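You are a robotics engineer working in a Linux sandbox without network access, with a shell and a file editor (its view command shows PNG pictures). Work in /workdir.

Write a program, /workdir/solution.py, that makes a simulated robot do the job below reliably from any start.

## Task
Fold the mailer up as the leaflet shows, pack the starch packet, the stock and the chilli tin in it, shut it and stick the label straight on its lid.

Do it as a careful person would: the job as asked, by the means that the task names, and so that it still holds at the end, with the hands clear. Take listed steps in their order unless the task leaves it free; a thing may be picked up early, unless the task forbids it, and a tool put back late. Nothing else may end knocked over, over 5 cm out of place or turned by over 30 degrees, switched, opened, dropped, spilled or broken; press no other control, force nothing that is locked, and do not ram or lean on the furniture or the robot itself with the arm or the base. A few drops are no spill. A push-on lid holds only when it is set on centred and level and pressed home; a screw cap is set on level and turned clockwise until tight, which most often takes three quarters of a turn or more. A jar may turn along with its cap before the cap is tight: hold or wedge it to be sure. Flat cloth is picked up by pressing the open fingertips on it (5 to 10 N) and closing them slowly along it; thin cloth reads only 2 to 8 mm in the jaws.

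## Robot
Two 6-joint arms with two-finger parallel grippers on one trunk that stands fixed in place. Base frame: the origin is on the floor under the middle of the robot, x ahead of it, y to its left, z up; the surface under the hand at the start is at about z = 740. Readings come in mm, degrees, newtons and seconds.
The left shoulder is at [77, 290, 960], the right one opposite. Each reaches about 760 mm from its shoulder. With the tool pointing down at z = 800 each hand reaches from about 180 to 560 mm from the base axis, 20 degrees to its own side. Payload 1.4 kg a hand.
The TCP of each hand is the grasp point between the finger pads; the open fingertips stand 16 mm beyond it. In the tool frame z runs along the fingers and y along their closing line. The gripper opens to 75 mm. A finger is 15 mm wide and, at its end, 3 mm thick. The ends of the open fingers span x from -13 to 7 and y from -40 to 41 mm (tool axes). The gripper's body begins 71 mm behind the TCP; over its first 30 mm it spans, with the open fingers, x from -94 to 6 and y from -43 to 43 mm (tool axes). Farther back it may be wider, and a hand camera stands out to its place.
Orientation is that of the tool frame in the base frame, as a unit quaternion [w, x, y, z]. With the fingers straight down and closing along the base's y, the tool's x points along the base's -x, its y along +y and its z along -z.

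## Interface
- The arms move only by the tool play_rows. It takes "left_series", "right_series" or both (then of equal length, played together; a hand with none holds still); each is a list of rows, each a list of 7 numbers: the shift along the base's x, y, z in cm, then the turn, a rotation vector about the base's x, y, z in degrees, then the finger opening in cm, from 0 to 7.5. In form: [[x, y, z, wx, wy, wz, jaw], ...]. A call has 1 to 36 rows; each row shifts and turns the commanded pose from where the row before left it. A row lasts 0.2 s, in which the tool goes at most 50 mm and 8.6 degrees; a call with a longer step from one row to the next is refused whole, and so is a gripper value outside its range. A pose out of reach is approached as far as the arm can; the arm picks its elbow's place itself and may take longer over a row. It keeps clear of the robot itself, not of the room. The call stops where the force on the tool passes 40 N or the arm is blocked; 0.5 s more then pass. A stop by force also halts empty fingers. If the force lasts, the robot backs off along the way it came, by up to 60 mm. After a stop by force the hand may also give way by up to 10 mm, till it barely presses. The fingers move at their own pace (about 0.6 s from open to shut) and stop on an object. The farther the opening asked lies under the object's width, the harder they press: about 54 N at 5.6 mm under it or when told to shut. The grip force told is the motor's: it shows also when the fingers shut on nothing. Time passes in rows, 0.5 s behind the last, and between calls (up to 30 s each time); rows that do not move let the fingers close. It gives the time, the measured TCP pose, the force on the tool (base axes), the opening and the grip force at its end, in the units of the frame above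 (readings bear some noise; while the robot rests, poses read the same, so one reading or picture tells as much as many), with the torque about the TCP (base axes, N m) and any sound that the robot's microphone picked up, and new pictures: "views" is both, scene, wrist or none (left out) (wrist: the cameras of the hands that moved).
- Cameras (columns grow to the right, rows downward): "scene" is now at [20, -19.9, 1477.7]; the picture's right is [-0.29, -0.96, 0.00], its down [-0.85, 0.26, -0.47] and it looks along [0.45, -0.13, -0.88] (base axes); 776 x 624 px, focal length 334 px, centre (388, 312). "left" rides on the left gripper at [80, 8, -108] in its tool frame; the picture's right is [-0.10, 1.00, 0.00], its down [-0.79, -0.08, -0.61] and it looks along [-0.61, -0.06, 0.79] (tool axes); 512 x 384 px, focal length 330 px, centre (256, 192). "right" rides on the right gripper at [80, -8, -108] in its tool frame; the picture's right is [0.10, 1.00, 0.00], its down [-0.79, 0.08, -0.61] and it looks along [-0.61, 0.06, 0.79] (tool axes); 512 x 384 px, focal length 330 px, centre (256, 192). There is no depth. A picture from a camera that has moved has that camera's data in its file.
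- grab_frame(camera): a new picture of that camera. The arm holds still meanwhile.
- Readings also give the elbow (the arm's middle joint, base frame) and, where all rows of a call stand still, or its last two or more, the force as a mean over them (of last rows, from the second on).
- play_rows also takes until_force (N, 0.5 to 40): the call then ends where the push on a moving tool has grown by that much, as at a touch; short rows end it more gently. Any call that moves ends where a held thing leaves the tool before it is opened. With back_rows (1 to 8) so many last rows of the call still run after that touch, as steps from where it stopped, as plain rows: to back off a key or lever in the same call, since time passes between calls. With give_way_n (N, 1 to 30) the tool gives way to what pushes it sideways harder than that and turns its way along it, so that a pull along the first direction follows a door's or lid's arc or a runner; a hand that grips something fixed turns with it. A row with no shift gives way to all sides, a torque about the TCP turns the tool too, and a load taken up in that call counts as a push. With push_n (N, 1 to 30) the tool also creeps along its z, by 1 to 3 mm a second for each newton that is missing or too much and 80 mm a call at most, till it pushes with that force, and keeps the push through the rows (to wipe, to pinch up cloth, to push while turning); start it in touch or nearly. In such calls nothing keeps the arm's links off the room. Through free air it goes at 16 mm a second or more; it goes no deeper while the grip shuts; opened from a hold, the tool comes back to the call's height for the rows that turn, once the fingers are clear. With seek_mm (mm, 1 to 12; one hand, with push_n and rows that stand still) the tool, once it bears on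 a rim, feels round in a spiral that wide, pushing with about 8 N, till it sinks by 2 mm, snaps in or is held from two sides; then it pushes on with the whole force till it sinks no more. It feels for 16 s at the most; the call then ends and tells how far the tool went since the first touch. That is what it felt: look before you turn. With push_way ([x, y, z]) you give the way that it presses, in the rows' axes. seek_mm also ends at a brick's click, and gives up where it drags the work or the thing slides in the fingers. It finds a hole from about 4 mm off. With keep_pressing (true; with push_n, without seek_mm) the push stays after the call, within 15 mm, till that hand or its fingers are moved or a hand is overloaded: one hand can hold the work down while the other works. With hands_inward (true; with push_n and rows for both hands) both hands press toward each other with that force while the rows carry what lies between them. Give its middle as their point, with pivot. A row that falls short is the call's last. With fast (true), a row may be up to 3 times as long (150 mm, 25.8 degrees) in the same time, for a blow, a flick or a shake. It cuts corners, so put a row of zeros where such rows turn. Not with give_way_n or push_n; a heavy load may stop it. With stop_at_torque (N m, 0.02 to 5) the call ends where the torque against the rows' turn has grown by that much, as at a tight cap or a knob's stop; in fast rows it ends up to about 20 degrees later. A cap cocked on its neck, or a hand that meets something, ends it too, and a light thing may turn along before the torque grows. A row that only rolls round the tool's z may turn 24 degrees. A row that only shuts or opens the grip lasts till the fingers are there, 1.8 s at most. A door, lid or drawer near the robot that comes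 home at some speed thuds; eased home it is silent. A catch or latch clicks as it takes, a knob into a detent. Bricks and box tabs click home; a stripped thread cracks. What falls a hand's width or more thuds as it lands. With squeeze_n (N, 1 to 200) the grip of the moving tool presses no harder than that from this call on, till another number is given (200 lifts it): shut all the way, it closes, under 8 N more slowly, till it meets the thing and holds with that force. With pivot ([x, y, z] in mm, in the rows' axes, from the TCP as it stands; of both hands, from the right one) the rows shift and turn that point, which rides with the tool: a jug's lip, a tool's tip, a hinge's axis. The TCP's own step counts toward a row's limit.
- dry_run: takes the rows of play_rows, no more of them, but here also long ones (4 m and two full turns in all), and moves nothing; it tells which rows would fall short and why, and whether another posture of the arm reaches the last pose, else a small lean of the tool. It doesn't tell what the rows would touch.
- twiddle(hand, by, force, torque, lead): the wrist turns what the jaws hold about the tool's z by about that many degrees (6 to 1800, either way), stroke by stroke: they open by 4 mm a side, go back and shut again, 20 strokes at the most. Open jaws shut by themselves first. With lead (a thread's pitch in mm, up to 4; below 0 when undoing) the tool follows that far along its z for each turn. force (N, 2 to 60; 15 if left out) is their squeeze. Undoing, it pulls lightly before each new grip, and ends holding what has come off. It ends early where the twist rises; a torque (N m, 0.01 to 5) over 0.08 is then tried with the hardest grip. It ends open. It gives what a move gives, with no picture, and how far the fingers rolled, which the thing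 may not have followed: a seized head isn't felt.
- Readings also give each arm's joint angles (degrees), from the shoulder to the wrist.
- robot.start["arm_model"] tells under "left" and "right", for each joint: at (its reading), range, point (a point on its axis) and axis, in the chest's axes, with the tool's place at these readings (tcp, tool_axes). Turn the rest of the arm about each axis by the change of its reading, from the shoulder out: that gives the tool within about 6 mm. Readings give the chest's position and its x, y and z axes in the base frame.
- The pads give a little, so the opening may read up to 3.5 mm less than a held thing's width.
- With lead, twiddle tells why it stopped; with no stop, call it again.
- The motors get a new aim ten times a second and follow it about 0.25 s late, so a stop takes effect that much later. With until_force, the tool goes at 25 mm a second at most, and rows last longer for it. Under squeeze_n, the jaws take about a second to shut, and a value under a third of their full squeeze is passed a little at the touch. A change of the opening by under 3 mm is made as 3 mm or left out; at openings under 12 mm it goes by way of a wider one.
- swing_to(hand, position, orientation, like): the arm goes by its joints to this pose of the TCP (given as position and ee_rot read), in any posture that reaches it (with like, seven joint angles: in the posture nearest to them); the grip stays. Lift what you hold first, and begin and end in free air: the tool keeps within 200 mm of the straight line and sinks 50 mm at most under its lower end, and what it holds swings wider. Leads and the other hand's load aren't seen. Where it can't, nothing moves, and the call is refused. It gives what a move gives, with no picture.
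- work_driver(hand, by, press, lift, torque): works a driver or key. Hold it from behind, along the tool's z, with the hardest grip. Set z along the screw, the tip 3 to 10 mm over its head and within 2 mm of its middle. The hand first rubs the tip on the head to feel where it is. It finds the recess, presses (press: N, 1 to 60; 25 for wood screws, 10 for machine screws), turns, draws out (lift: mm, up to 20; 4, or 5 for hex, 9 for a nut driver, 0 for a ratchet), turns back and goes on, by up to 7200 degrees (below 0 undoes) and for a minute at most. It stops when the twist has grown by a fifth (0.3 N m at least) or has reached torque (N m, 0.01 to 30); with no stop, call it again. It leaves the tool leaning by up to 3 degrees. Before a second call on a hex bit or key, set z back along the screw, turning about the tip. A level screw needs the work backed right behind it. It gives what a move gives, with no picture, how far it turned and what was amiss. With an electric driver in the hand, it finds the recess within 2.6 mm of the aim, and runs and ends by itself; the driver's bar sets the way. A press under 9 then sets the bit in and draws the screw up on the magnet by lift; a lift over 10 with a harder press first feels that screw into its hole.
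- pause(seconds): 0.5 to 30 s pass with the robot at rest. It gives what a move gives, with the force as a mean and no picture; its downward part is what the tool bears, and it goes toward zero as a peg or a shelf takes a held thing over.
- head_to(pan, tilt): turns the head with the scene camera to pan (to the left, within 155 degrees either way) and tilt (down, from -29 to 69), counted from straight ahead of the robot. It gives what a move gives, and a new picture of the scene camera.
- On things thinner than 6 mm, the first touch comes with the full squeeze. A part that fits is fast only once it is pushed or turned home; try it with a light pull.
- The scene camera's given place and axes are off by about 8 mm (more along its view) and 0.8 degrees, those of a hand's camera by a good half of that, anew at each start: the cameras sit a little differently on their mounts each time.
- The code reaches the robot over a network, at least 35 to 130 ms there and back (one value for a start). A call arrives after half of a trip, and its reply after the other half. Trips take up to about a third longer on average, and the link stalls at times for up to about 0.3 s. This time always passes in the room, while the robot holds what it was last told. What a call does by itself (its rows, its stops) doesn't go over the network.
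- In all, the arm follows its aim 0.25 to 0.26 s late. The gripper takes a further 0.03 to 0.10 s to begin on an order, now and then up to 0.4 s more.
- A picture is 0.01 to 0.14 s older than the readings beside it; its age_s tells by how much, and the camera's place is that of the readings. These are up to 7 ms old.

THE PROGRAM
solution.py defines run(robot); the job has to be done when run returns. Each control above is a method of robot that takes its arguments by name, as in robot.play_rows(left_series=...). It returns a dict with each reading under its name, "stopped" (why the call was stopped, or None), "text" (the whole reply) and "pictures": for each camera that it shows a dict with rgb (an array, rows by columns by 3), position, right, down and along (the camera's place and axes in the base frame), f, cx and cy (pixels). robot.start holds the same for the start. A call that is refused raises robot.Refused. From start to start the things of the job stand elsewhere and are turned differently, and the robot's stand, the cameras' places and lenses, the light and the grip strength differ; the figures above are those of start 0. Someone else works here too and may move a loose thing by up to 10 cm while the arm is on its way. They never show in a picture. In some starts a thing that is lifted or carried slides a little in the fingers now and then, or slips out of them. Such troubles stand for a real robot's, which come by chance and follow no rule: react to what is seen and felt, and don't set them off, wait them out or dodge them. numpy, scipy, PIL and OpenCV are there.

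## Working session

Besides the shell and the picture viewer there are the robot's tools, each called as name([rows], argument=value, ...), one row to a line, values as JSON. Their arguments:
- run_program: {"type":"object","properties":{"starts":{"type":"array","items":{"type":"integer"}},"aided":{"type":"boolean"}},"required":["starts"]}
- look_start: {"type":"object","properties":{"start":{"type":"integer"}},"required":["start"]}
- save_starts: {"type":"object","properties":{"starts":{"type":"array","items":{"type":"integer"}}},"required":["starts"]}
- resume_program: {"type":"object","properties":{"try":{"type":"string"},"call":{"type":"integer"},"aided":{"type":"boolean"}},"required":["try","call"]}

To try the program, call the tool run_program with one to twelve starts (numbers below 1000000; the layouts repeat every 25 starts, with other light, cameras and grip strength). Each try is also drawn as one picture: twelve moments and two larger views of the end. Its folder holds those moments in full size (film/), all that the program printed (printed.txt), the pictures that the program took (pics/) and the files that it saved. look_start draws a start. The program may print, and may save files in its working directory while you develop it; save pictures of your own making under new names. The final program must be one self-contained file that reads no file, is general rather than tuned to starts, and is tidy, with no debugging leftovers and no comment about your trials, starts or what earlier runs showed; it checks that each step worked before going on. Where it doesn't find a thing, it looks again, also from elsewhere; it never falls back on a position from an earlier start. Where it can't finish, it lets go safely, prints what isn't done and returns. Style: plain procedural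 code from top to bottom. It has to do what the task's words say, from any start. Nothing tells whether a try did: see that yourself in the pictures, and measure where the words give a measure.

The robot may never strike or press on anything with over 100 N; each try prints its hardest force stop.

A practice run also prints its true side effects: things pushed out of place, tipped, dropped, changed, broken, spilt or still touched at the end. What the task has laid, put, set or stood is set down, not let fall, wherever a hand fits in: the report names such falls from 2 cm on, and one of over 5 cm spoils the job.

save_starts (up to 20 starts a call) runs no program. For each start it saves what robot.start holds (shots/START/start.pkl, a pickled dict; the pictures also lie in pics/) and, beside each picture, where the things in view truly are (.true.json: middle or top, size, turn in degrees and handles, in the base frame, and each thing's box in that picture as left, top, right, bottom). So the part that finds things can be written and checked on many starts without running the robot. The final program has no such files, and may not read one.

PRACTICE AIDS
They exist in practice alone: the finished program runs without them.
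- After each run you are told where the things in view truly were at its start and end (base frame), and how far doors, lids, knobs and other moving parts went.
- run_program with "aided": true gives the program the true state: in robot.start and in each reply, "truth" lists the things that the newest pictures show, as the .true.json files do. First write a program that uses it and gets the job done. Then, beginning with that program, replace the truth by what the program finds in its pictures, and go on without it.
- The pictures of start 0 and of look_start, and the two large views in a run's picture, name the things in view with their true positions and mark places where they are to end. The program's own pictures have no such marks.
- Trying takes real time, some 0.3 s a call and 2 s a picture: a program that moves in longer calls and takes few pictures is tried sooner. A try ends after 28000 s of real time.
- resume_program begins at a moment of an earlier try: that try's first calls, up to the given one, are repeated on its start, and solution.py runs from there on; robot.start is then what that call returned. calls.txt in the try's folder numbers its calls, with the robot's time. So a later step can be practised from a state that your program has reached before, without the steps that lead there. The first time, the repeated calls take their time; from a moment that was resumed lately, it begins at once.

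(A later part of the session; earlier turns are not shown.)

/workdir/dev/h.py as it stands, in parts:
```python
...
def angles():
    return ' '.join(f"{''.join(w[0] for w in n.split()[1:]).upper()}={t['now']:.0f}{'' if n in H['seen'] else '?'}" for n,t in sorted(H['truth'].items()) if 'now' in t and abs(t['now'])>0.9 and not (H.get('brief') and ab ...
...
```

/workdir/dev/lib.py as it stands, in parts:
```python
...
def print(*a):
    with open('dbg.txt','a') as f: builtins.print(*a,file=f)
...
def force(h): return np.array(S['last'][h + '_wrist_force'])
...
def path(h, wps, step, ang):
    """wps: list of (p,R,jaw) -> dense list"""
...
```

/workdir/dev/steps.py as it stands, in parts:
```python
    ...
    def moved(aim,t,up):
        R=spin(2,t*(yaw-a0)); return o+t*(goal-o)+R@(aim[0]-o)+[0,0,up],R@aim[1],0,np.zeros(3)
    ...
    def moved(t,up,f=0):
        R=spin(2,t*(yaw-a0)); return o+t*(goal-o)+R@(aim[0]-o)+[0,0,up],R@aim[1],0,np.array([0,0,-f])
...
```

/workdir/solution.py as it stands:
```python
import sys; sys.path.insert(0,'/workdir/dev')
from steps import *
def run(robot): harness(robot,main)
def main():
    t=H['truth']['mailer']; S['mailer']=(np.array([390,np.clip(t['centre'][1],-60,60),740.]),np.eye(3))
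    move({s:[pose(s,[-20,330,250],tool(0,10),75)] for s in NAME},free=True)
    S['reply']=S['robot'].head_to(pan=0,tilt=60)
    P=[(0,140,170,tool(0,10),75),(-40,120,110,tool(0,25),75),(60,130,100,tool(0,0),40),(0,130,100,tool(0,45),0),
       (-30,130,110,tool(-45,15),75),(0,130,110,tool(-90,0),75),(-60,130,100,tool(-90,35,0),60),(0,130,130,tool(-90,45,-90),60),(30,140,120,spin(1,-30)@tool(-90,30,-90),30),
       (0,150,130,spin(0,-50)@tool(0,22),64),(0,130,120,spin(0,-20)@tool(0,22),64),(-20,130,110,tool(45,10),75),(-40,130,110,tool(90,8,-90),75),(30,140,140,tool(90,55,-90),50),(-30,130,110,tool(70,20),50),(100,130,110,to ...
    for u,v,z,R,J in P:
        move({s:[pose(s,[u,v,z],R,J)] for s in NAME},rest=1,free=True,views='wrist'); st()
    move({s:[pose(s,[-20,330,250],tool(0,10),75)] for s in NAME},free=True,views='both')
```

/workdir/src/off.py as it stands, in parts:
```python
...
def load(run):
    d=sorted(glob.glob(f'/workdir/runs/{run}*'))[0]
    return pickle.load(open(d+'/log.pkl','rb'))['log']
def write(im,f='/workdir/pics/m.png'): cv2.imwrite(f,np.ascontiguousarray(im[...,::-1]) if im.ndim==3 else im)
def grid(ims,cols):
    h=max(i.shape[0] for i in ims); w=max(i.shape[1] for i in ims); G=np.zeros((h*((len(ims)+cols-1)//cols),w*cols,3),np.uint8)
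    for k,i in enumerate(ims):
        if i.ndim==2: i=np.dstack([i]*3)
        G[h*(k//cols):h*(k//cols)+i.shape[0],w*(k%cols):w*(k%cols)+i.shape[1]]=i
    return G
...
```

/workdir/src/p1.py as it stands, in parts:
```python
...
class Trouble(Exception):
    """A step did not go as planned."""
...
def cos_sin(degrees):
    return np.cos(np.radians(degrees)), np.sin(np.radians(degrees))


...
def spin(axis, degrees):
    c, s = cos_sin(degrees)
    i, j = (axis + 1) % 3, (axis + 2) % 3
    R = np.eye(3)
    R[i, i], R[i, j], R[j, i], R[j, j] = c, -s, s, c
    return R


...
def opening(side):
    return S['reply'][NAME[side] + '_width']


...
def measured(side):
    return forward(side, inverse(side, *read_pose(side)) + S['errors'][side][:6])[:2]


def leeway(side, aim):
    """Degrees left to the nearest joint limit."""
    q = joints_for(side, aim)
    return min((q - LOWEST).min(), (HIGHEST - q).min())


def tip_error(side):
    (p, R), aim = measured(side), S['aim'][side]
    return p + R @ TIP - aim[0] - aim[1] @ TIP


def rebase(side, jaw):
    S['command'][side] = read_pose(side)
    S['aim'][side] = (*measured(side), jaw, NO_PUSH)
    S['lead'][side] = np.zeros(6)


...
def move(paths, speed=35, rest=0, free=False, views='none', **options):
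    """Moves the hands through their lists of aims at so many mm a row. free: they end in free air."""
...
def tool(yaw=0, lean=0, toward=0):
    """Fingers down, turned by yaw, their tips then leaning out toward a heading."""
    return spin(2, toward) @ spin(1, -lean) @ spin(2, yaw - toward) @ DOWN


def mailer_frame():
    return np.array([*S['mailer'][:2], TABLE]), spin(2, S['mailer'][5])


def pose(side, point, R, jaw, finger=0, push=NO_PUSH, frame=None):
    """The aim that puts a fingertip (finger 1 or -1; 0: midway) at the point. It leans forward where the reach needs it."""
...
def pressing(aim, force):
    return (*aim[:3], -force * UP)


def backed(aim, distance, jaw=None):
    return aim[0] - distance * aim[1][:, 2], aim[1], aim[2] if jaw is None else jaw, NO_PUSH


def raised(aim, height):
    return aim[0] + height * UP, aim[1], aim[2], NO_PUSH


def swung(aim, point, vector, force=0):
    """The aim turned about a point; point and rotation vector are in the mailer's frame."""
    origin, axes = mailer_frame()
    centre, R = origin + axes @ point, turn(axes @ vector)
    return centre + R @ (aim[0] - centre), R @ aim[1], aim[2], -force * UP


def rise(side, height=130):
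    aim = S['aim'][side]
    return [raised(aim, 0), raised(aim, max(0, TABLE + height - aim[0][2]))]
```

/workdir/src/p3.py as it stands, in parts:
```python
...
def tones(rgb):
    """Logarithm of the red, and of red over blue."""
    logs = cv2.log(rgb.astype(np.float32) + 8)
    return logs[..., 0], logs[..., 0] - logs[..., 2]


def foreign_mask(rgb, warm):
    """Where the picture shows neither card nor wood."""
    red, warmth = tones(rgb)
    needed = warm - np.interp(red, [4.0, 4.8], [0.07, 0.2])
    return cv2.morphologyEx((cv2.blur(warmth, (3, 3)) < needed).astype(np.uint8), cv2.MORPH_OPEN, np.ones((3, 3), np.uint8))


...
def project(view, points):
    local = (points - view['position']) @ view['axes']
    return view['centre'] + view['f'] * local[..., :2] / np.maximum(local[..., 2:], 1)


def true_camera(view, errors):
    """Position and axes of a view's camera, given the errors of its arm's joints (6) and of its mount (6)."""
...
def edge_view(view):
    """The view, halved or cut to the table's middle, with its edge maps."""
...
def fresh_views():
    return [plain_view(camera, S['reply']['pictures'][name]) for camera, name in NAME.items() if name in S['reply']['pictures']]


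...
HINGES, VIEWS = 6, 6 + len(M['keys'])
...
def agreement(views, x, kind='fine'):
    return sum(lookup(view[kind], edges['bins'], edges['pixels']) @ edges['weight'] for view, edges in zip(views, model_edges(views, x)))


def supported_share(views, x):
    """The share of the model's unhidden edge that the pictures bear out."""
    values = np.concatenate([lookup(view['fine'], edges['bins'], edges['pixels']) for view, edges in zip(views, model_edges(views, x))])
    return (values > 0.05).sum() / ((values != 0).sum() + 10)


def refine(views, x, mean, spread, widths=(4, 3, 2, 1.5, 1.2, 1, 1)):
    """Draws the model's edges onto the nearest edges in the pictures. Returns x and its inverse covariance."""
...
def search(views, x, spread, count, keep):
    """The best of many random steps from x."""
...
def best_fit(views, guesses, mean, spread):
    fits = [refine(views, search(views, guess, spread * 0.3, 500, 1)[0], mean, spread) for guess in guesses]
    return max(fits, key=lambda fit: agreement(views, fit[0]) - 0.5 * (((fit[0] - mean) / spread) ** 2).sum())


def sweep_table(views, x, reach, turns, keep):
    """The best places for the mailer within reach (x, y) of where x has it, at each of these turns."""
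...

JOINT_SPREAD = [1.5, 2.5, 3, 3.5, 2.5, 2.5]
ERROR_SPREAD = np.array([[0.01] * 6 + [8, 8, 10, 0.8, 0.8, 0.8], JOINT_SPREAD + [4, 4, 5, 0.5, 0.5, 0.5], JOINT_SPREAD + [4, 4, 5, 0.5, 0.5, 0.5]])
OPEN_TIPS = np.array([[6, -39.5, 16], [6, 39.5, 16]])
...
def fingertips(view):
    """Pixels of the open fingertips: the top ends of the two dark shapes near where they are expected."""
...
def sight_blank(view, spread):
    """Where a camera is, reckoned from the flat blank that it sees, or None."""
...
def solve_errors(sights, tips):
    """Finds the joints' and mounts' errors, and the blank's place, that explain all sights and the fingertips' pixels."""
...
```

```bash
cd /workdir; python3 - <<'EOF'
import re
s=open('src/p3.py').read()
s=s.replace("""JOINT_SPREAD = [1.5, 2.5, 3, 3.5, 2.5, 2.5]
ERROR_SPREAD = np.array([[0.01] * 6 + [8, 8, 10, 0.8, 0.8, 0.8], JOINT_SPREAD + [4, 4, 5, 0.5, 0.5, 0.5], JOINT_SPREAD + [4, 4, 5, 0.5, 0.5, 0.5]])""",
"""ARM_SPREAD = [1.2, 1.3, 1.8, 2.4, 1.6, 2.2, 4, 4, 5, 0.5, 0.5, 0.5]
ERROR_SPREAD = np.array([[0.01] * 6 + [8, 8, 10, 0.8, 0.8, 0.8], ARM_SPREAD, ARM_SPREAD])""")
open('src/p3.py','w').write(s)
EOF
cat > src/p4.py <<'EOF'


# ---------------------------------------------------------------- keeping track of the mailer

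NUDGE = {HEAD: [1.5, 1.5, 2.5, 0.15, 0.15, 0.15], LEFT: [1.5, 1.5, 1.5, 0.45, 0.45, 0.45], RIGHT: [1.5, 1.5, 1.5, 0.45, 0.45, 0.45]}


def slot(panel):
    return HINGES + M['keys'].index(panel)


def angle(panel):
    return S['mailer'][slot(panel)]


def scan_crease(views, x, mean, spread, entry):
    """x with the best angle for one crease."""
    trials = [x + (value - x[entry]) * np.eye(len(x))[entry] for value in mean[entry] + np.arange(-2.5, 2.51, 6 / spread[entry]) * spread[entry]]
    return max(trials, key=lambda trial: agreement(views, trial, 'broad') - 0.5 * ((trial[entry] - mean[entry]) / spread[entry]) ** 2)


def observe(shift=6, expect=None):
    """Fits the mailer to the newest pictures. It may have slid by about shift; expect gives (angle, spread) for creases that moved."""
    views = [edge_view(view) for view in fresh_views()]
    mean = np.append(S['mailer'], np.zeros(6 * len(views)))
    mean[2:5] = TABLE, 0, 0
    spread = np.concatenate([[shift, shift, 0.5, 0.4, 0.4, shift / 3], np.full(VIEWS - HINGES, 2.0), *[NUDGE[view['camera']] for view in views]])
    spread[HINGES] = 1e-3
    for panel, (value, width) in (expect or {}).items():
        mean[slot(panel)], spread[slot(panel)] = value, width
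    x = best_fit(views, search(views, mean, np.minimum(spread, 20), 5000, 4), mean, spread)[0]
    for entry in HINGES + np.nonzero(spread[HINGES:VIEWS] > 9)[0]:
        x = scan_crease(views, x, mean, spread, entry)
    x = refine(views, x, mean, spread, (2, 1.5, 1.2, 1))[0]
    S['mailer'] = x[:VIEWS]
    return supported_share(views, x)


def park(side):
    return pose(side, [-50, 215, 180], tool(0, 10, -90), 50)


def look(hands=HANDS, shift=6, expect=None):
    """Takes these hands up to where their cameras see the mailer, and fits it."""
    move({side: rise(side) + [park(side)] for side in hands}, free=True, views='both')
    return observe(shift, expect)


def find_blank():
    """Finds the flat blank in the head's picture."""
    for tilt in (60, 52, 66):
        S['reply'] = S['robot'].head_to(pan=0, tilt=tilt)
        view = fresh_views()[0]
        columns, rows = project(view, np.mgrid[320:600:8, -150:150:8, TABLE:TABLE + 1].reshape(3, -1).T).astype(int).T
        S['warm'][HEAD] = np.median(tones(view['rgb'])[1][rows, columns])
        views, spread = [edge_view(view)], np.r_[40, 40, 0.01, 0.01, 0.01, 8, np.full(VIEWS - HINGES, 0.01), ERROR_SPREAD[HEAD, 6:]]
        guesses = sweep_table(views, np.r_[380, 0, TABLE, np.zeros(VIEWS + 3)], (140, 270), np.arange(-80, 81, 2.5), 4)
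        x = max((refine(views, guess, guess, spread)[0] for guess in guesses), key=lambda x: agreement(views, x))
        if supported_share(views, x) > 0.55:
            S['mailer'] = x[:VIEWS]
            return view
    raise Trouble('the blank is not to be seen')


def calibrate(scene):
    """Shows the flat blank to each hand's camera from several sides to learn where the hands truly are."""
    sights, tips = [sight_blank(scene, ERROR_SPREAD[HEAD, 6:])], {side: [] for side in HANDS}
    frame = np.array([np.clip(S['mailer'][0], 360, 410), np.clip(S['mailer'][1], -110, 110), TABLE]), np.eye(3)
    stations = [([0, 140, 170], tool(0, 10)), ([-40, 130, 115], tool(80, 8, -90)), ([0, 150, 135], spin(0, -50) @ tool(0, 22)),
                ([0, 130, 130], tool(-90, 45, -90)), ([-50, 130, 105], tool(-90, 35)), ([-20, 120, 110], tool(0, 10))]
    for count, (point, R) in enumerate(stations):
        move({side: [pose(side, point, R, 75, frame=frame)] for side in HANDS}, rest=1, free=True, views='wrist')
        for view in fresh_views():
            S['warm'].setdefault(view['camera'], np.percentile(tones(view['rgb'])[1], 70))
            sights.append(sight_blank(view, np.repeat([7, 2] if count else [13, 3], 3)))
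            pixels = fingertips(view)
            if pixels is not None:
                tips[view['camera']].append((view, pixels))
        sights = [sight for sight in sights if sight]
        solve_errors(sights, tips)
    return all(sum(sight['view']['camera'] == side for sight in sights) >= 4 for side in HANDS)


def map_room(scene):
    """Distance to the nearest other thing for each 4 mm cell of the table; below zero inside one."""
    scene['position'], scene['axes'] = true_camera(scene, S['errors'][HEAD])
    cells = np.moveaxis(np.mgrid[0:1000:4, -700:700:4, TABLE:TABLE + 1][..., 0], 0, -1)
    taken = cv2.remap(foreign_mask(scene['rgb'], S['warm'][HEAD]), project(scene, cells).astype(np.float32), None, cv2.INTER_NEAREST)
    taken[:76] = 0
    S['room'] = 4 * (cv2.distanceTransform(1 - taken, cv2.DIST_L2, 5) - cv2.distanceTransform(taken, cv2.DIST_L2, 5))


def roomy_place(x, y, yaws, rear=320):
    """The place (x, y, yaw) near (x, y) where the blank, reaching so far to the rear, lies clear of the other things."""
    places = np.stack(np.meshgrid(np.arange(320, 460, 5), np.arange(-200, 201, 5), yaws), -1).reshape(-1, 3)
    u, v = np.minimum(M['points'][M['cut']][::3, :2], [rear, 999]).T
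    c, s = cos_sin(places[:, 2:])
    rows, columns = (places[:, :1] + c * u - s * v) / 4, (places[:, 1:2] + s * u + c * v + 700) / 4
    clear = S['room'][rows.astype(int), columns.astype(int)].min(1)
    cost = 40 * np.maximum(0, 20 - clear) ** 2 + (places[:, 0] - x) ** 2 + 0.6 * (places[:, 1] - y) ** 2 + 25 * places[:, 2] ** 2
    return places[cost.argmin()].astype(float)


def survey():
    table = np.array([0, 0, TABLE]), np.eye(3)
    for _ in range(3):
        move({side: rise(side, 230) + [pose(side, [290, 420, 250], tool(0, 10), 75, frame=table)] for side in HANDS}, free=True)
        scene = find_blank()
        if calibrate(scene):
            return map_room(scene)
    raise Trouble("the hands' cameras do not find the blank")
EOF
cat > src/p5.py <<'EOF'


# ---------------------------------------------------------------- grips

def hold_down(side, u, v, R, jaw, force=20):
    """Holds the card to the table with both fingertips."""
    move({side: rise(side) + [pose(side, [u, v, 130], R, jaw), pose(side, [u, v, 25], R, jaw)]}, free=True)
    move({side: [pose(side, [u, v, 3], R, jaw), pressing(pose(side, [u, v, 3], R, jaw), force)]}, 5)


def holds_card(side):
    return 0.8 < opening(side) < 12


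def pinch(side, aim, far=70):
    move({side: [backed(aim, far, 36), backed(aim, 45, 36)]}, free=True)
    move({side: [backed(aim, 0, 36)] + [backed(aim, 0, 0)] * 4}, 12, squeeze_n=200)
    if not holds_card(side):
        raise Trouble('the fingers missed the card')


def let_go(side, jaw=36, far=80):
    aim = S['aim'][side]
    move({side: [backed(aim, 0, jaw)] * 3 + [backed(aim, far, jaw)]}, 20)


def place_of(x):
    return x[[0, 1, 5]]


def frame_at(place):
    return np.array([*place[:2], TABLE]), spin(2, place[2])


def carry(hands, goal):
    """Takes the mailer, held by these hands, to a place (x, y, yaw) on the table."""
    (origin, axes), start = mailer_frame(), place_of(S['mailer'])

    def aim_at(side, share, height):
        p, R = S['aim'][side][:2]
        there, turned = frame_at(start + share * (goal - start))
        return there + turned @ axes.T @ (p - origin) + height * UP, turned @ axes.T @ R, 0, NO_PUSH

    move({side: [aim_at(side, *stage) for stage in ((0, 3), (0.33, 3), (0.67, 3), (1, 3), (1, 0))] for side in hands}, 10)
    S['mailer'][[0, 1, 5]] = goal


def flap_aim(side, hinge, out, yaw, finger, jaw, a, r, lean, inward=0, along=0):
    """A finger behind a flap at angle a, r from its level crease, pushing toward the crease and along the arc."""
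    c, s = cos_sin(a)
    radial, tangent = c * np.array([*out, 0]) + s * UP, c * UP - s * np.array([*out, 0])
    R = tool(yaw, lean, np.degrees(np.arctan2(-out[1], -out[0])))
    return pose(side, np.array([*hinge, 1.5]) + r * radial, R, jaw, finger, along * tangent - inward * radial)


def fold(side, aim_at, angles, force):
    """Pushes a stiff flap through the angles, and harder where the finger lags."""
    extra = np.zeros(3)
    for first, last in zip(angles, angles[1:]):
        aims = [aim_at(a, force(a)) for a in np.linspace(first, last, 4)[1:]]
        move({side: [(*aim[:3], aim[3] + extra) for aim in aims]}, 8)
        extra = np.clip(extra - 0.2 * tip_error(side), -6, 6)


# ---------------------------------------------------------------- front and back walls, ears

def drag_blank(goal):
    """One stroke of both hands, lightly pressed on the flat blank, toward the goal."""
    start = place_of(S['mailer'])
    share = min(1, 28 / (abs(goal[2] - start[2]) + 1e-6))
    places = [start] + [roomy_place(*(start + part * (goal - start))[:2], [start[2] + part * (goal[2] - start[2])]) for part in (share / 2, share)]
    places = np.array(places[:2] + [goal if share == 1 else places[2]])
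    places[:, 2] -= places[1, 2]
    paths = {}
    for side in HANDS:
        spots = [pose(side, [0, 105, 3], tool(0, 15, -60), 50, frame=frame_at(place)) for place in places]
        paths[side] = [spots[0], pressing(spots[0], 5)]
        for a, b in zip(spots, spots[1:]):
            pull = 2.5 * (b[0] - a[0]) / (np.linalg.norm(b[0] - a[0]) + 4) - 5 * UP
            paths[side] += [(*a[:3], pull), (*b[:3], pull)]
    move({side: [raised(path[0], 100), raised(path[0], 20)] for side, path in paths.items()}, free=True)
    move(paths, 6, rest=1)
    S['mailer'][[0, 1, 5]] = *places[2, :2], start[2] + share * (goal[2] - start[2])
    move({side: [raised(path[-1], 15), raised(path[-1], 110)] for side, path in paths.items()}, 25, free=True, views='both')
    observe(15)


def align_blank():
    goal = roomy_place(400, 0, np.arange(-12, 13, 3))
    for _ in range(7):
        miss = np.abs(place_of(S['mailer']) - goal)
        if (miss < [12, 10, 4]).all():
            return
        drag_blank(goal)
    if (miss > [35, 35, 12]).any():
        raise Trouble('the blank does not slide into place')


def fold_back_ear(side):
    """Lifts a back ear's edge with a finger pad and folds it flat over, so that it springs back to upright."""
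    ear = 'back ear', side

    def aim(a, r, lean, inward=0, along=0):
        return flap_aim(side, (92, 110), (0, 1), 0, 1, 50, a, r, lean, inward, along)

    for _ in range(5):
        hold_down(-side, 70, 70, tool(0, 15), 75)
        move({side: [raised(aim(0, 68, 15), 110), raised(aim(0, 68, 15), 22)]}, free=True)
        move({side: [aim(0, 68, 15, 0, -3)] * 2 + [aim(0, 55, 15, 0, -3)] + [aim(0, 55, 15, 7, -2)] * 3 + [aim(0, 55, 15, 7, 1)]
              + [aim(a, r, lean, inward, 2) for a, r, lean, inward in
                 ((10, 55, 15, 7), (20, 55, 15, 7), (30, 55, 20, 6), (40, 54, 30, 5), (50, 52, 45, 3), (55, 42, 50, 1))]}, 4)
        move({side: [aim(a, 39, 50, 0, 2) for a in (70, 90, 110, 130, 150, 170)]}, 7, rest=1)
        move({side: [aim(a, 39, 50) for a in (170, 140, 110, 80, 60)] + [aim(45, 84, 40)]}, 14)
        look(expect={ear: (60, 40)})
        if angle(ear) > 75:
            return
    raise Trouble('a back ear does not fold')


def back_ear_aim(side, wall, lean):
    c, s = cos_sin(wall)
    return pose(side, [61.5 + 40 * c - 25 * s, 110, 1.5 + 40 * s + 25 * c], tool(0, lean), 0)


def tilt_back_wall(side, by):
    move({side: [swung(S['aim'][side], [61.5, 0, 1.5], [0, -a, 0], 2) for a in np.linspace(0, by, 7)]}, 8)


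def raise_back_wall():
    """Hand over hand by its ears; on the way the hands set the blank straight."""
    pinch(LEFT, back_ear_aim(LEFT, 0, 0))
    tilt_back_wall(LEFT, 48)
    pinch(RIGHT, back_ear_aim(RIGHT, 48, 0))
    carry(HANDS, roomy_place(405, 0, np.arange(-6, 7, 3), rear=295))
    let_go(LEFT)
    tilt_back_wall(RIGHT, 47)
    tilt_back_wall(RIGHT, -47)
    let_go(RIGHT)
    look(expect={'back': (37, 10), 'lid': (-1, 3), ('back ear', LEFT): (90, 4), ('back ear', RIGHT): (90, 4)})
    if angle('back') < 22:
        raise Trouble('the back wall does not stay up')


def raise_front_wall():
    """Tips the blank back to get a finger under the front wall, and folds that over until it springs back to upright."""
    low_lean = np.interp(S['mailer'][0], [350, 400], [12, 30])

    def aim(a, along=0, r=None):
        lean = np.interp(a, [20, 60, 100, 140, 170], [low_lean, 35, 50, 50, 35])
        return flap_aim(LEFT, (-61.5, 80), (-1, 0), -90, -1, 60, a, r or np.interp(a, [20, 50], [57, 60]), lean, 0, along)

    def under(u, z, lean):
        return pose(LEFT, [u, 80, z], tool(-90, lean), 60, -1)

    pinch(RIGHT, back_ear_aim(RIGHT, angle('back'), 35))
    tilt_back_wall(RIGHT, -22)
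    move({LEFT: [under(-135, 130, 12), under(-142, 26, 12)]}, free=True)
    move({LEFT: [under(-108, 24, low_lean)]}, 10)
    tilt_back_wall(RIGHT, 8)
    let_go(RIGHT)
    holder = pose(RIGHT, [23, 58, 3], tool(0, 5), 60)
    move({RIGHT: rise(RIGHT) + [raised(holder, 110), raised(holder, 40)]}, free=True)
    move({RIGHT: [holder, pressing(holder, 20)]}, 5)
    fold(LEFT, aim, [25, 50, 80, 105, 125, 140], lambda a: 2 + a * 0.04)
    move({RIGHT: [pressing(holder, 10)]}, 5)
    fold(LEFT, aim, [140, 150, 160, 170], lambda a: 7.6 + (a - 140) * 0.35)
    move({LEFT: [aim(a, (a - 90) * 0.08) for a in (150, 130, 110, 90)] + [aim(70, 0, 62), aim(60, 0, 110)], RIGHT: [pressing(holder, 20)]}, 10)
    look([LEFT], expect={'front': (88, 15), 'back': (angle('back') - 3, 4), ('front ear', LEFT): (-38, 12), ('front ear', RIGHT): (-38, 12)})
    if angle('front') < 72:
        raise Trouble('the front wall does not stay up')


def hold_side_panel(side):
    hold_down(side, -25, 182, tool(0, 5), 46)


def fold_front_ear(side):
    """Sweeps a front ear into the jaws and rolls it in against the wall, so that it springs back to point at the lid."""
    ear = 'front ear', side

    def aim(wall, a, e, jaw=0, lean=8, height=42):
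        """The outer finger at angle a round the ear's crease, the jaws turned to take an ear at angle e."""
        R = spin(1, wall - 90)
        return pose(side, [-61.5, 110, 1.5] + R @ spin(2, -a) @ [-1.5 * (jaw > 0), 39, height], R @ spin(2, -e) @ tool(90, lean, -90), jaw, 1)

    wall, now = angle('front'), angle(ear)
    first = next(e for e in np.arange(now, 90, 2) if min(leeway(side, aim(wall, now - 30, e, 66, -10)), leeway(side, aim(wall, e, e))) > 3)
    above = aim(wall, now - 30, first, 66, -10)
    move({side: rise(side, 150) + [aim(wall, now - 30, max(first, 50), 66, 0, 150), raised(above, 70), raised(above, 45)]}, free=True)
    move({side: [above, aim(wall, (now - 30 + first) / 2, first, 66, -10), aim(87, first, first, 66, 0)]
          + [aim(85, first, first, jaw) for jaw in (50, 35, 20, 8, 0, 0, 0)]}, 11, squeeze_n=200)
    if not holds_card(side):
        raise Trouble('the fingers missed a front ear')
    move({side: [aim(83, e, e) for e in np.linspace(first, 168, 12)]}, 10, rest=8)
    move({side: [aim(84, e, e) for e in (140, 120, 100, 86)]}, 12)
    let_go(side, 36, 70)
    look([side], expect={ear: (84, 15), 'front': (87, 4)})
    if angle(ear) < 72:
        raise Trouble('a front ear does not stay in')


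def fold_front_ears():
    for side in (RIGHT, LEFT):
        hold_side_panel(-side)
        fold_front_ear(side)
EOF
cat > src/p9.py <<'EOF'


STEPS = [('find the blank', survey),
         ('lay the blank straight', align_blank),
         ('fold the left back ear', lambda: fold_back_ear(LEFT)),
         ('fold the right back ear', lambda: fold_back_ear(RIGHT)),
         ('raise the back wall', raise_back_wall),
         ('raise the front wall', raise_front_wall),
         ('fold the front ears in', fold_front_ears)]


def begin(robot):
    S.update(robot=robot, reply=robot.start, command={}, aim={}, lead={}, warm={}, errors=np.zeros((3, 12)), random=np.random.default_rng(0))
    for side in HANDS:
        rebase(side, opening(side))


def run(robot):
    begin(robot)
    for name, step in STEPS:
        step()
EOF
cat > src/dev.py <<'EOF'


# ======== dev harness
import os, sys, pickle, copy, glob, builtins, traceback, time
cv2.setNumThreads(1)
np.set_printoptions(precision=1, suppress=True, linewidth=220)
H=dict(n=0,log=[],truth={},seen=[],gauge=None,last={})
TN={'front':'front wall','back':'back wall','lid':'lid','tuck':'tuck flap','outer':'outer wall','top':'wall top','inner':'inner wall','wing':'lid wing'}
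def tname(k): return 'mailer '+(TN[k] if isinstance(k,str) else NAME[k[1]]+' '+TN.get(k[0],k[0])) if k!='base' else None
def short(k): return {'front':'FW','back':'BW','lid':'LID','tuck':'TK'}[k] if isinstance(k,str) else NAME[k[1]][0].upper()+{'front ear':'FE','back ear':'BE','outer':'O','top':'T','inner':'I','wing':'W'}[k[0]]
def dbg(*a):
    with open('dbg.txt','a') as f: builtins.print(*a,file=f)
def snap(): return {k:(v if k=='room' else copy.deepcopy(v)) for k,v in S.items() if k not in('robot','reply')}
def to_gauge(p,yaw):
    t,e=H['gauge']; d=spin(2,e[2]-t[2])@[p[0]-t[0],p[1]-t[1],0]; return np.array([e[0]+d[0],e[1]+d[1],yaw+e[2]-t[2]])
def true_place():
    m=H['truth']['mailer']; return to_gauge(m['centre'],m['yaw']+90)
def true_angles(): return {k:H['truth'][tname(k)]['now'] for k in M['keys'][1:] if tname(k) in H['truth']}
def status():
    s=''
    if 'mailer' not in S: return s
    o,A=frame_at(true_place()) if H['gauge'] is not None else mailer_frame()
    for side in HANDS:
        p,R=measured(side); n=NAME[side]; t=A.T@(p+R@TIP-o); e=A.T@tip_error(side)
        q=f"{n[0].upper()}{t.round().astype(int)}e{e.round().astype(int)}F{np.round(S['reply'][n+'_wrist_force']).astype(int)}w{opening(side):.{int(opening(side)<9)}f} "
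        if side not in H['last'] or np.abs(np.r_[t,opening(side)]-H['last'][side]).max()>2.5 or n+'_series' in H['args']: s+=q; H['last'][side]=np.r_[t,opening(side)]
    if H['gauge'] is not None:
        m=H['truth']['mailer']; s+=f"M{(true_place()-place_of(S['mailer'])).round().astype(int)}"+(f"t{m['tilt']} " if m['tilt'] else ' ')
        for k,v in true_angles().items():
            if abs(v-H['last'].get(k,0))>2.5: s+=f"{short(k)}={v:.0f} "; H['last'][k]=v
    return ' '.join(s.replace('[ ','[').split()).replace('[ ','[')
class Wrap:
    def __init__(s,r): s.r=r; s.start=r.start; s.Refused=r.Refused
    def __getattr__(s,n):
        f=getattr(s.r,n)
        def g(**k):
            fr=[x for x in traceback.extract_stack()[:-1] if x.name not in('move','<lambda>','run','g','dev_observe')]; where='/'.join(x.name for x in fr[-2:] if x.filename==fr[-1].filename)+f':{fr[-1].lineno}'
            if n=='play_rows' and k.get('views')=='none' and any(w in where for w in CFG.get('pics',())): k['views']=CFG.get('pic_kind','wrist')
            r=f(**k); H['n']+=1; H['args']=k
            for t in r.get('truth',[]): H['truth'][t['name']]=t
            H['seen']=[t['name'] for t in r.get('truth',[])]
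            H['log'].append({'n':H['n'],'r':dict(r),'call':n,'where':where,'aim':copy.deepcopy(S['aim'])}); S['reply']=r
            dbg(f"#{H['n']} {where} {status()}")
            if r.get('stopped'): dbg("   STOPPED",r['stopped'])
            for key in r:
                if key not in('stopped','text','time','truth','pictures') and not key.startswith(('left_','right_','chest','head','stop')) and 'joints allow' not in key: dbg("   >>",key,r[key])
            return r
        return g
real_observe=observe
def observe(*a,**k):
    before=snap(); t0=time.process_time(); q=real_observe(*a,**k); e=H['log'][-1]; e['observe']=dict(S=before,a=a,k=k,x=S['mailer'].copy())
    if H['gauge'] is None: dbg(f'   see q={q}',place_of(S['mailer'])); return q
    d=place_of(S['mailer'])-true_place(); T=true_angles(); bad={k:angle(k)-v for k,v in T.items() if abs(angle(k)-v)>5 and tname(k) in H['seen']}
    e['observe'].update(place=true_place(),angles={k:v for k,v in T.items() if tname(k) in H['seen']},tilt=H['truth']['mailer']['tilt'])
    wrong=(np.abs(d)>[6,6,2.5]).any() or any(abs(v)>12 for v in bad.values())
    dbg(f"   {'VISION BAD' if wrong else 'see'} q={q:.2f} at {place_of(S['mailer']).round()} err{d} "+' '.join(f'{short(k)}{v:+.0f}' for k,v in bad.items())+f' {time.process_time()-t0:.1f}s')
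    if wrong and CFG.get('override',True):
        S['mailer'][[0,1,5]]=true_place()
        for k in bad: S['mailer'][slot(k)]=T[k]
    return q
def run(robot):
    w=Wrap(robot); begin(w); first=0
    for t in robot.start.get('truth',[]): H['truth'][t['name']]=t
    if robot.start['time']>0:
        start=os.getcwd().split('_start')[-1]; found=None
        for f in sorted(glob.glob(f'/workdir/runs/*_start{start}/marks.pkl'),reverse=True):
            found=found or next((m for m in pickle.load(open(f,'rb'))[::-1] if abs(m['time']-robot.start['time'])<.06),None)
        S.update(found['S']); H.update(found['H']); first=[n for n,_ in STEPS].index(found['step']); w.start=robot.start
        for k,v in found['S'].items(): S[k]=v
    marks=[]; result='DONE'
    try:
        for name,step in STEPS[first:]:
            marks.append(dict(step=name,time=S['reply']['time'],S=snap(),H=copy.deepcopy({k:H[k] for k in('n','truth','gauge')})))
            if name==CFG.get('until'): break
            dbg(f"=== {name}: call {H['n']} t={S['reply']['time']}"); attempt(name,step) if 'attempt' in globals() else step()
            if name=='find the blank' and 'mailer' in H['truth']:
                m=H['truth']['mailer']; H['gauge']=np.array([*m['centre'][:2],m['yaw']+90]),place_of(S['mailer']); dbg('   gauge',H['gauge'][1]-H['gauge'][0],S['errors'][1],S['errors'][2])
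    except Exception as e:
        result=f'FAILED {name}: {e!r}'; dbg(traceback.format_exc() if not isinstance(e,Trouble) else '')
        try: w.play_rows(left_series=[[0]*6+[S['aim'][1][2]/10]],right_series=[[0]*6+[S['aim'][-1][2]/10]],views='both')
        except Exception: pass
    finally:
        dbg('RESULT',result); print(result)
        pickle.dump({'log':H['log'],'gauge':H['gauge'],'S':snap()},open('log.pkl','wb')); pickle.dump(marks,open('marks.pkl','wb'))
EOF
cat > src/build.py <<'EOF'
import sys,glob
s=''.join(open(f).read() for f in sorted(glob.glob('/workdir/src/p[0-9]*.py')))
if sys.argv[1:]!=['final']: s+=open('/workdir/src/dev.py').read()+'CFG=dict('+','.join(sys.argv[1:])+')\n'
open('/workdir/solution.py','w').write(s); compile(s,'solution.py','exec'); print(len(s.splitlines()),'lines')
EOF
grep -o '"name": "[^"]*"' -h shots/*/pics/*.true.json | sort | uniq -c; python3 src/build.py "pics=('raise_front','fold_front_ear')"; python3 -m pyflakes solution.py 2>/dev/null | head
```

```text
     75 "name": "chilli tin"
     45 "name": "label feeder"
     75 "name": "label"
     30 "name": "mailer back wall"
     45 "name": "mailer front wall"
     75 "name": "mailer inside"
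     33 "name": "mailer left back ear"
     54 "name": "mailer left front ear"
     60 "name": "mailer left inner wall"
      9 "name": "mailer left lid wing"
     54 "name": "mailer left outer wall"
     54 "name": "mailer left wall top"
     12 "name": "mailer lid"
     39 "name": "mailer right back ear"
     60 "name": "mailer right front ear"
     48 "name": "mailer right inner wall"
     18 "name": "mailer right lid wing"
     66 "name": "mailer right outer wall"
     66 "name": "mailer right wall top"
     75 "name": "mailer"
     75 "name": "starch packet"
     75 "name": "stock"
     45 "name": "white goods tray"
962 lines
```

```bash
cd /workdir; python3 - <<'EOF'
import pickle
L=pickle.load(open('runs/055_start2/log.pkl','rb'))['log']
print({t['name'] for l in L for t in l['r'].get('truth',[])})
EOF
cat > src/o.sh <<'EOF'
#!/bin/bash
# o.sh RUN [start] [from-step pattern] : summary or detail
cd /workdir/runs; r=${1:-$(ls | tail -1 | cut -c1-3)}
if [ -z "$2" ]; then for d in ${r}_*; do echo "## $d $(grep RESULT $d/dbg.txt | cut -c1-170)"; grep -E "${G:-STOPPED|BAD|>>|Error}" $d/dbg.txt | grep -v 'heard' | cut -c1-${W:-150} | head -${N:-6}; done
else sed -n "/=== .*${3}/,\$p" ${r}_start$2/dbg.txt | cut -c1-${W:-200} | head -${N:-70}; fi
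EOF
chmod +x src/o.sh
cat > src/m.py <<'EOF'
"""m.py RUN_START calls cams [cols] [scale]: montage of logged pictures"""
import sys; sys.path.insert(0,'/workdir/src')
from off import *
ims=[]; a=sys.argv; sc=float(a[5]) if len(a)>5 else .6
for run in a[1].split(','):
  L=load(run)['log'] if isinstance(load(run),dict) else load(run)
  sel=[l for l in L if l['r'].get('pictures')]
  if a[2][0]=='-': sel=sel[int(a[2]):]
  elif ':' in a[2]: lo,hi=map(int,a[2].split(':')); sel=[l for l in sel if lo<=l['n']<=hi]
  else: sel=[l for l in sel if str(l['n']) in a[2].split(',')]
  for l in sel:
    for k,p in l['r']['pictures'].items():
        if k[0] not in a[3]: continue
        im=p['rgb']
        if k=='scene':
            v=dict(position=np.array(p['position']),axes=np.array([p['right'],p['down'],p['along']]).T,f=p['f'],centre=np.array([p['cx'],p['cy']])); c=project(v,np.array([420.,0,790])).astype(int); w=int(p['f']*.55); h=w*3//4
            im=im[max(0,c[1]-h):c[1]+h,max(0,c[0]-w):c[0]+w]
        else: im=im[::-1,::-1]
        im=cv2.resize(im,(int(512*sc),int(384*sc)),interpolation=cv2.INTER_AREA if k!='scene' else cv2.INTER_CUBIC); im=(255*(im/255.)**.8).astype(np.uint8)
        cv2.putText(im,f"{run.split('start')[-1]} #{l['n']}{k[0]}",(2,12),0,.45,(255,255,0),1); ims.append(im)
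write(grid(ims,int(a[4]) if len(a)>4 else 5))
EOF
```

```text
{'stock', 'mailer right outer wall', 'mailer right inner wall', 'mailer right back ear', 'mailer', 'starch packet', 'white goods tray', 'mailer tuck flap', 'mailer right wall top', 'mailer leaflet', 'mailer left back ear', 'mailer right front ear', 'chilli tin', 'mailer left inner wall', 'label', 'mailer front wall', 'mailer back wall', 'mailer left front ear', 'mailer left outer wall', 'mailer left wall top', 'label feeder', 'mailer right lid wing', 'mailer inside', 'mailer left lid wing', 'mailer lid'}
```

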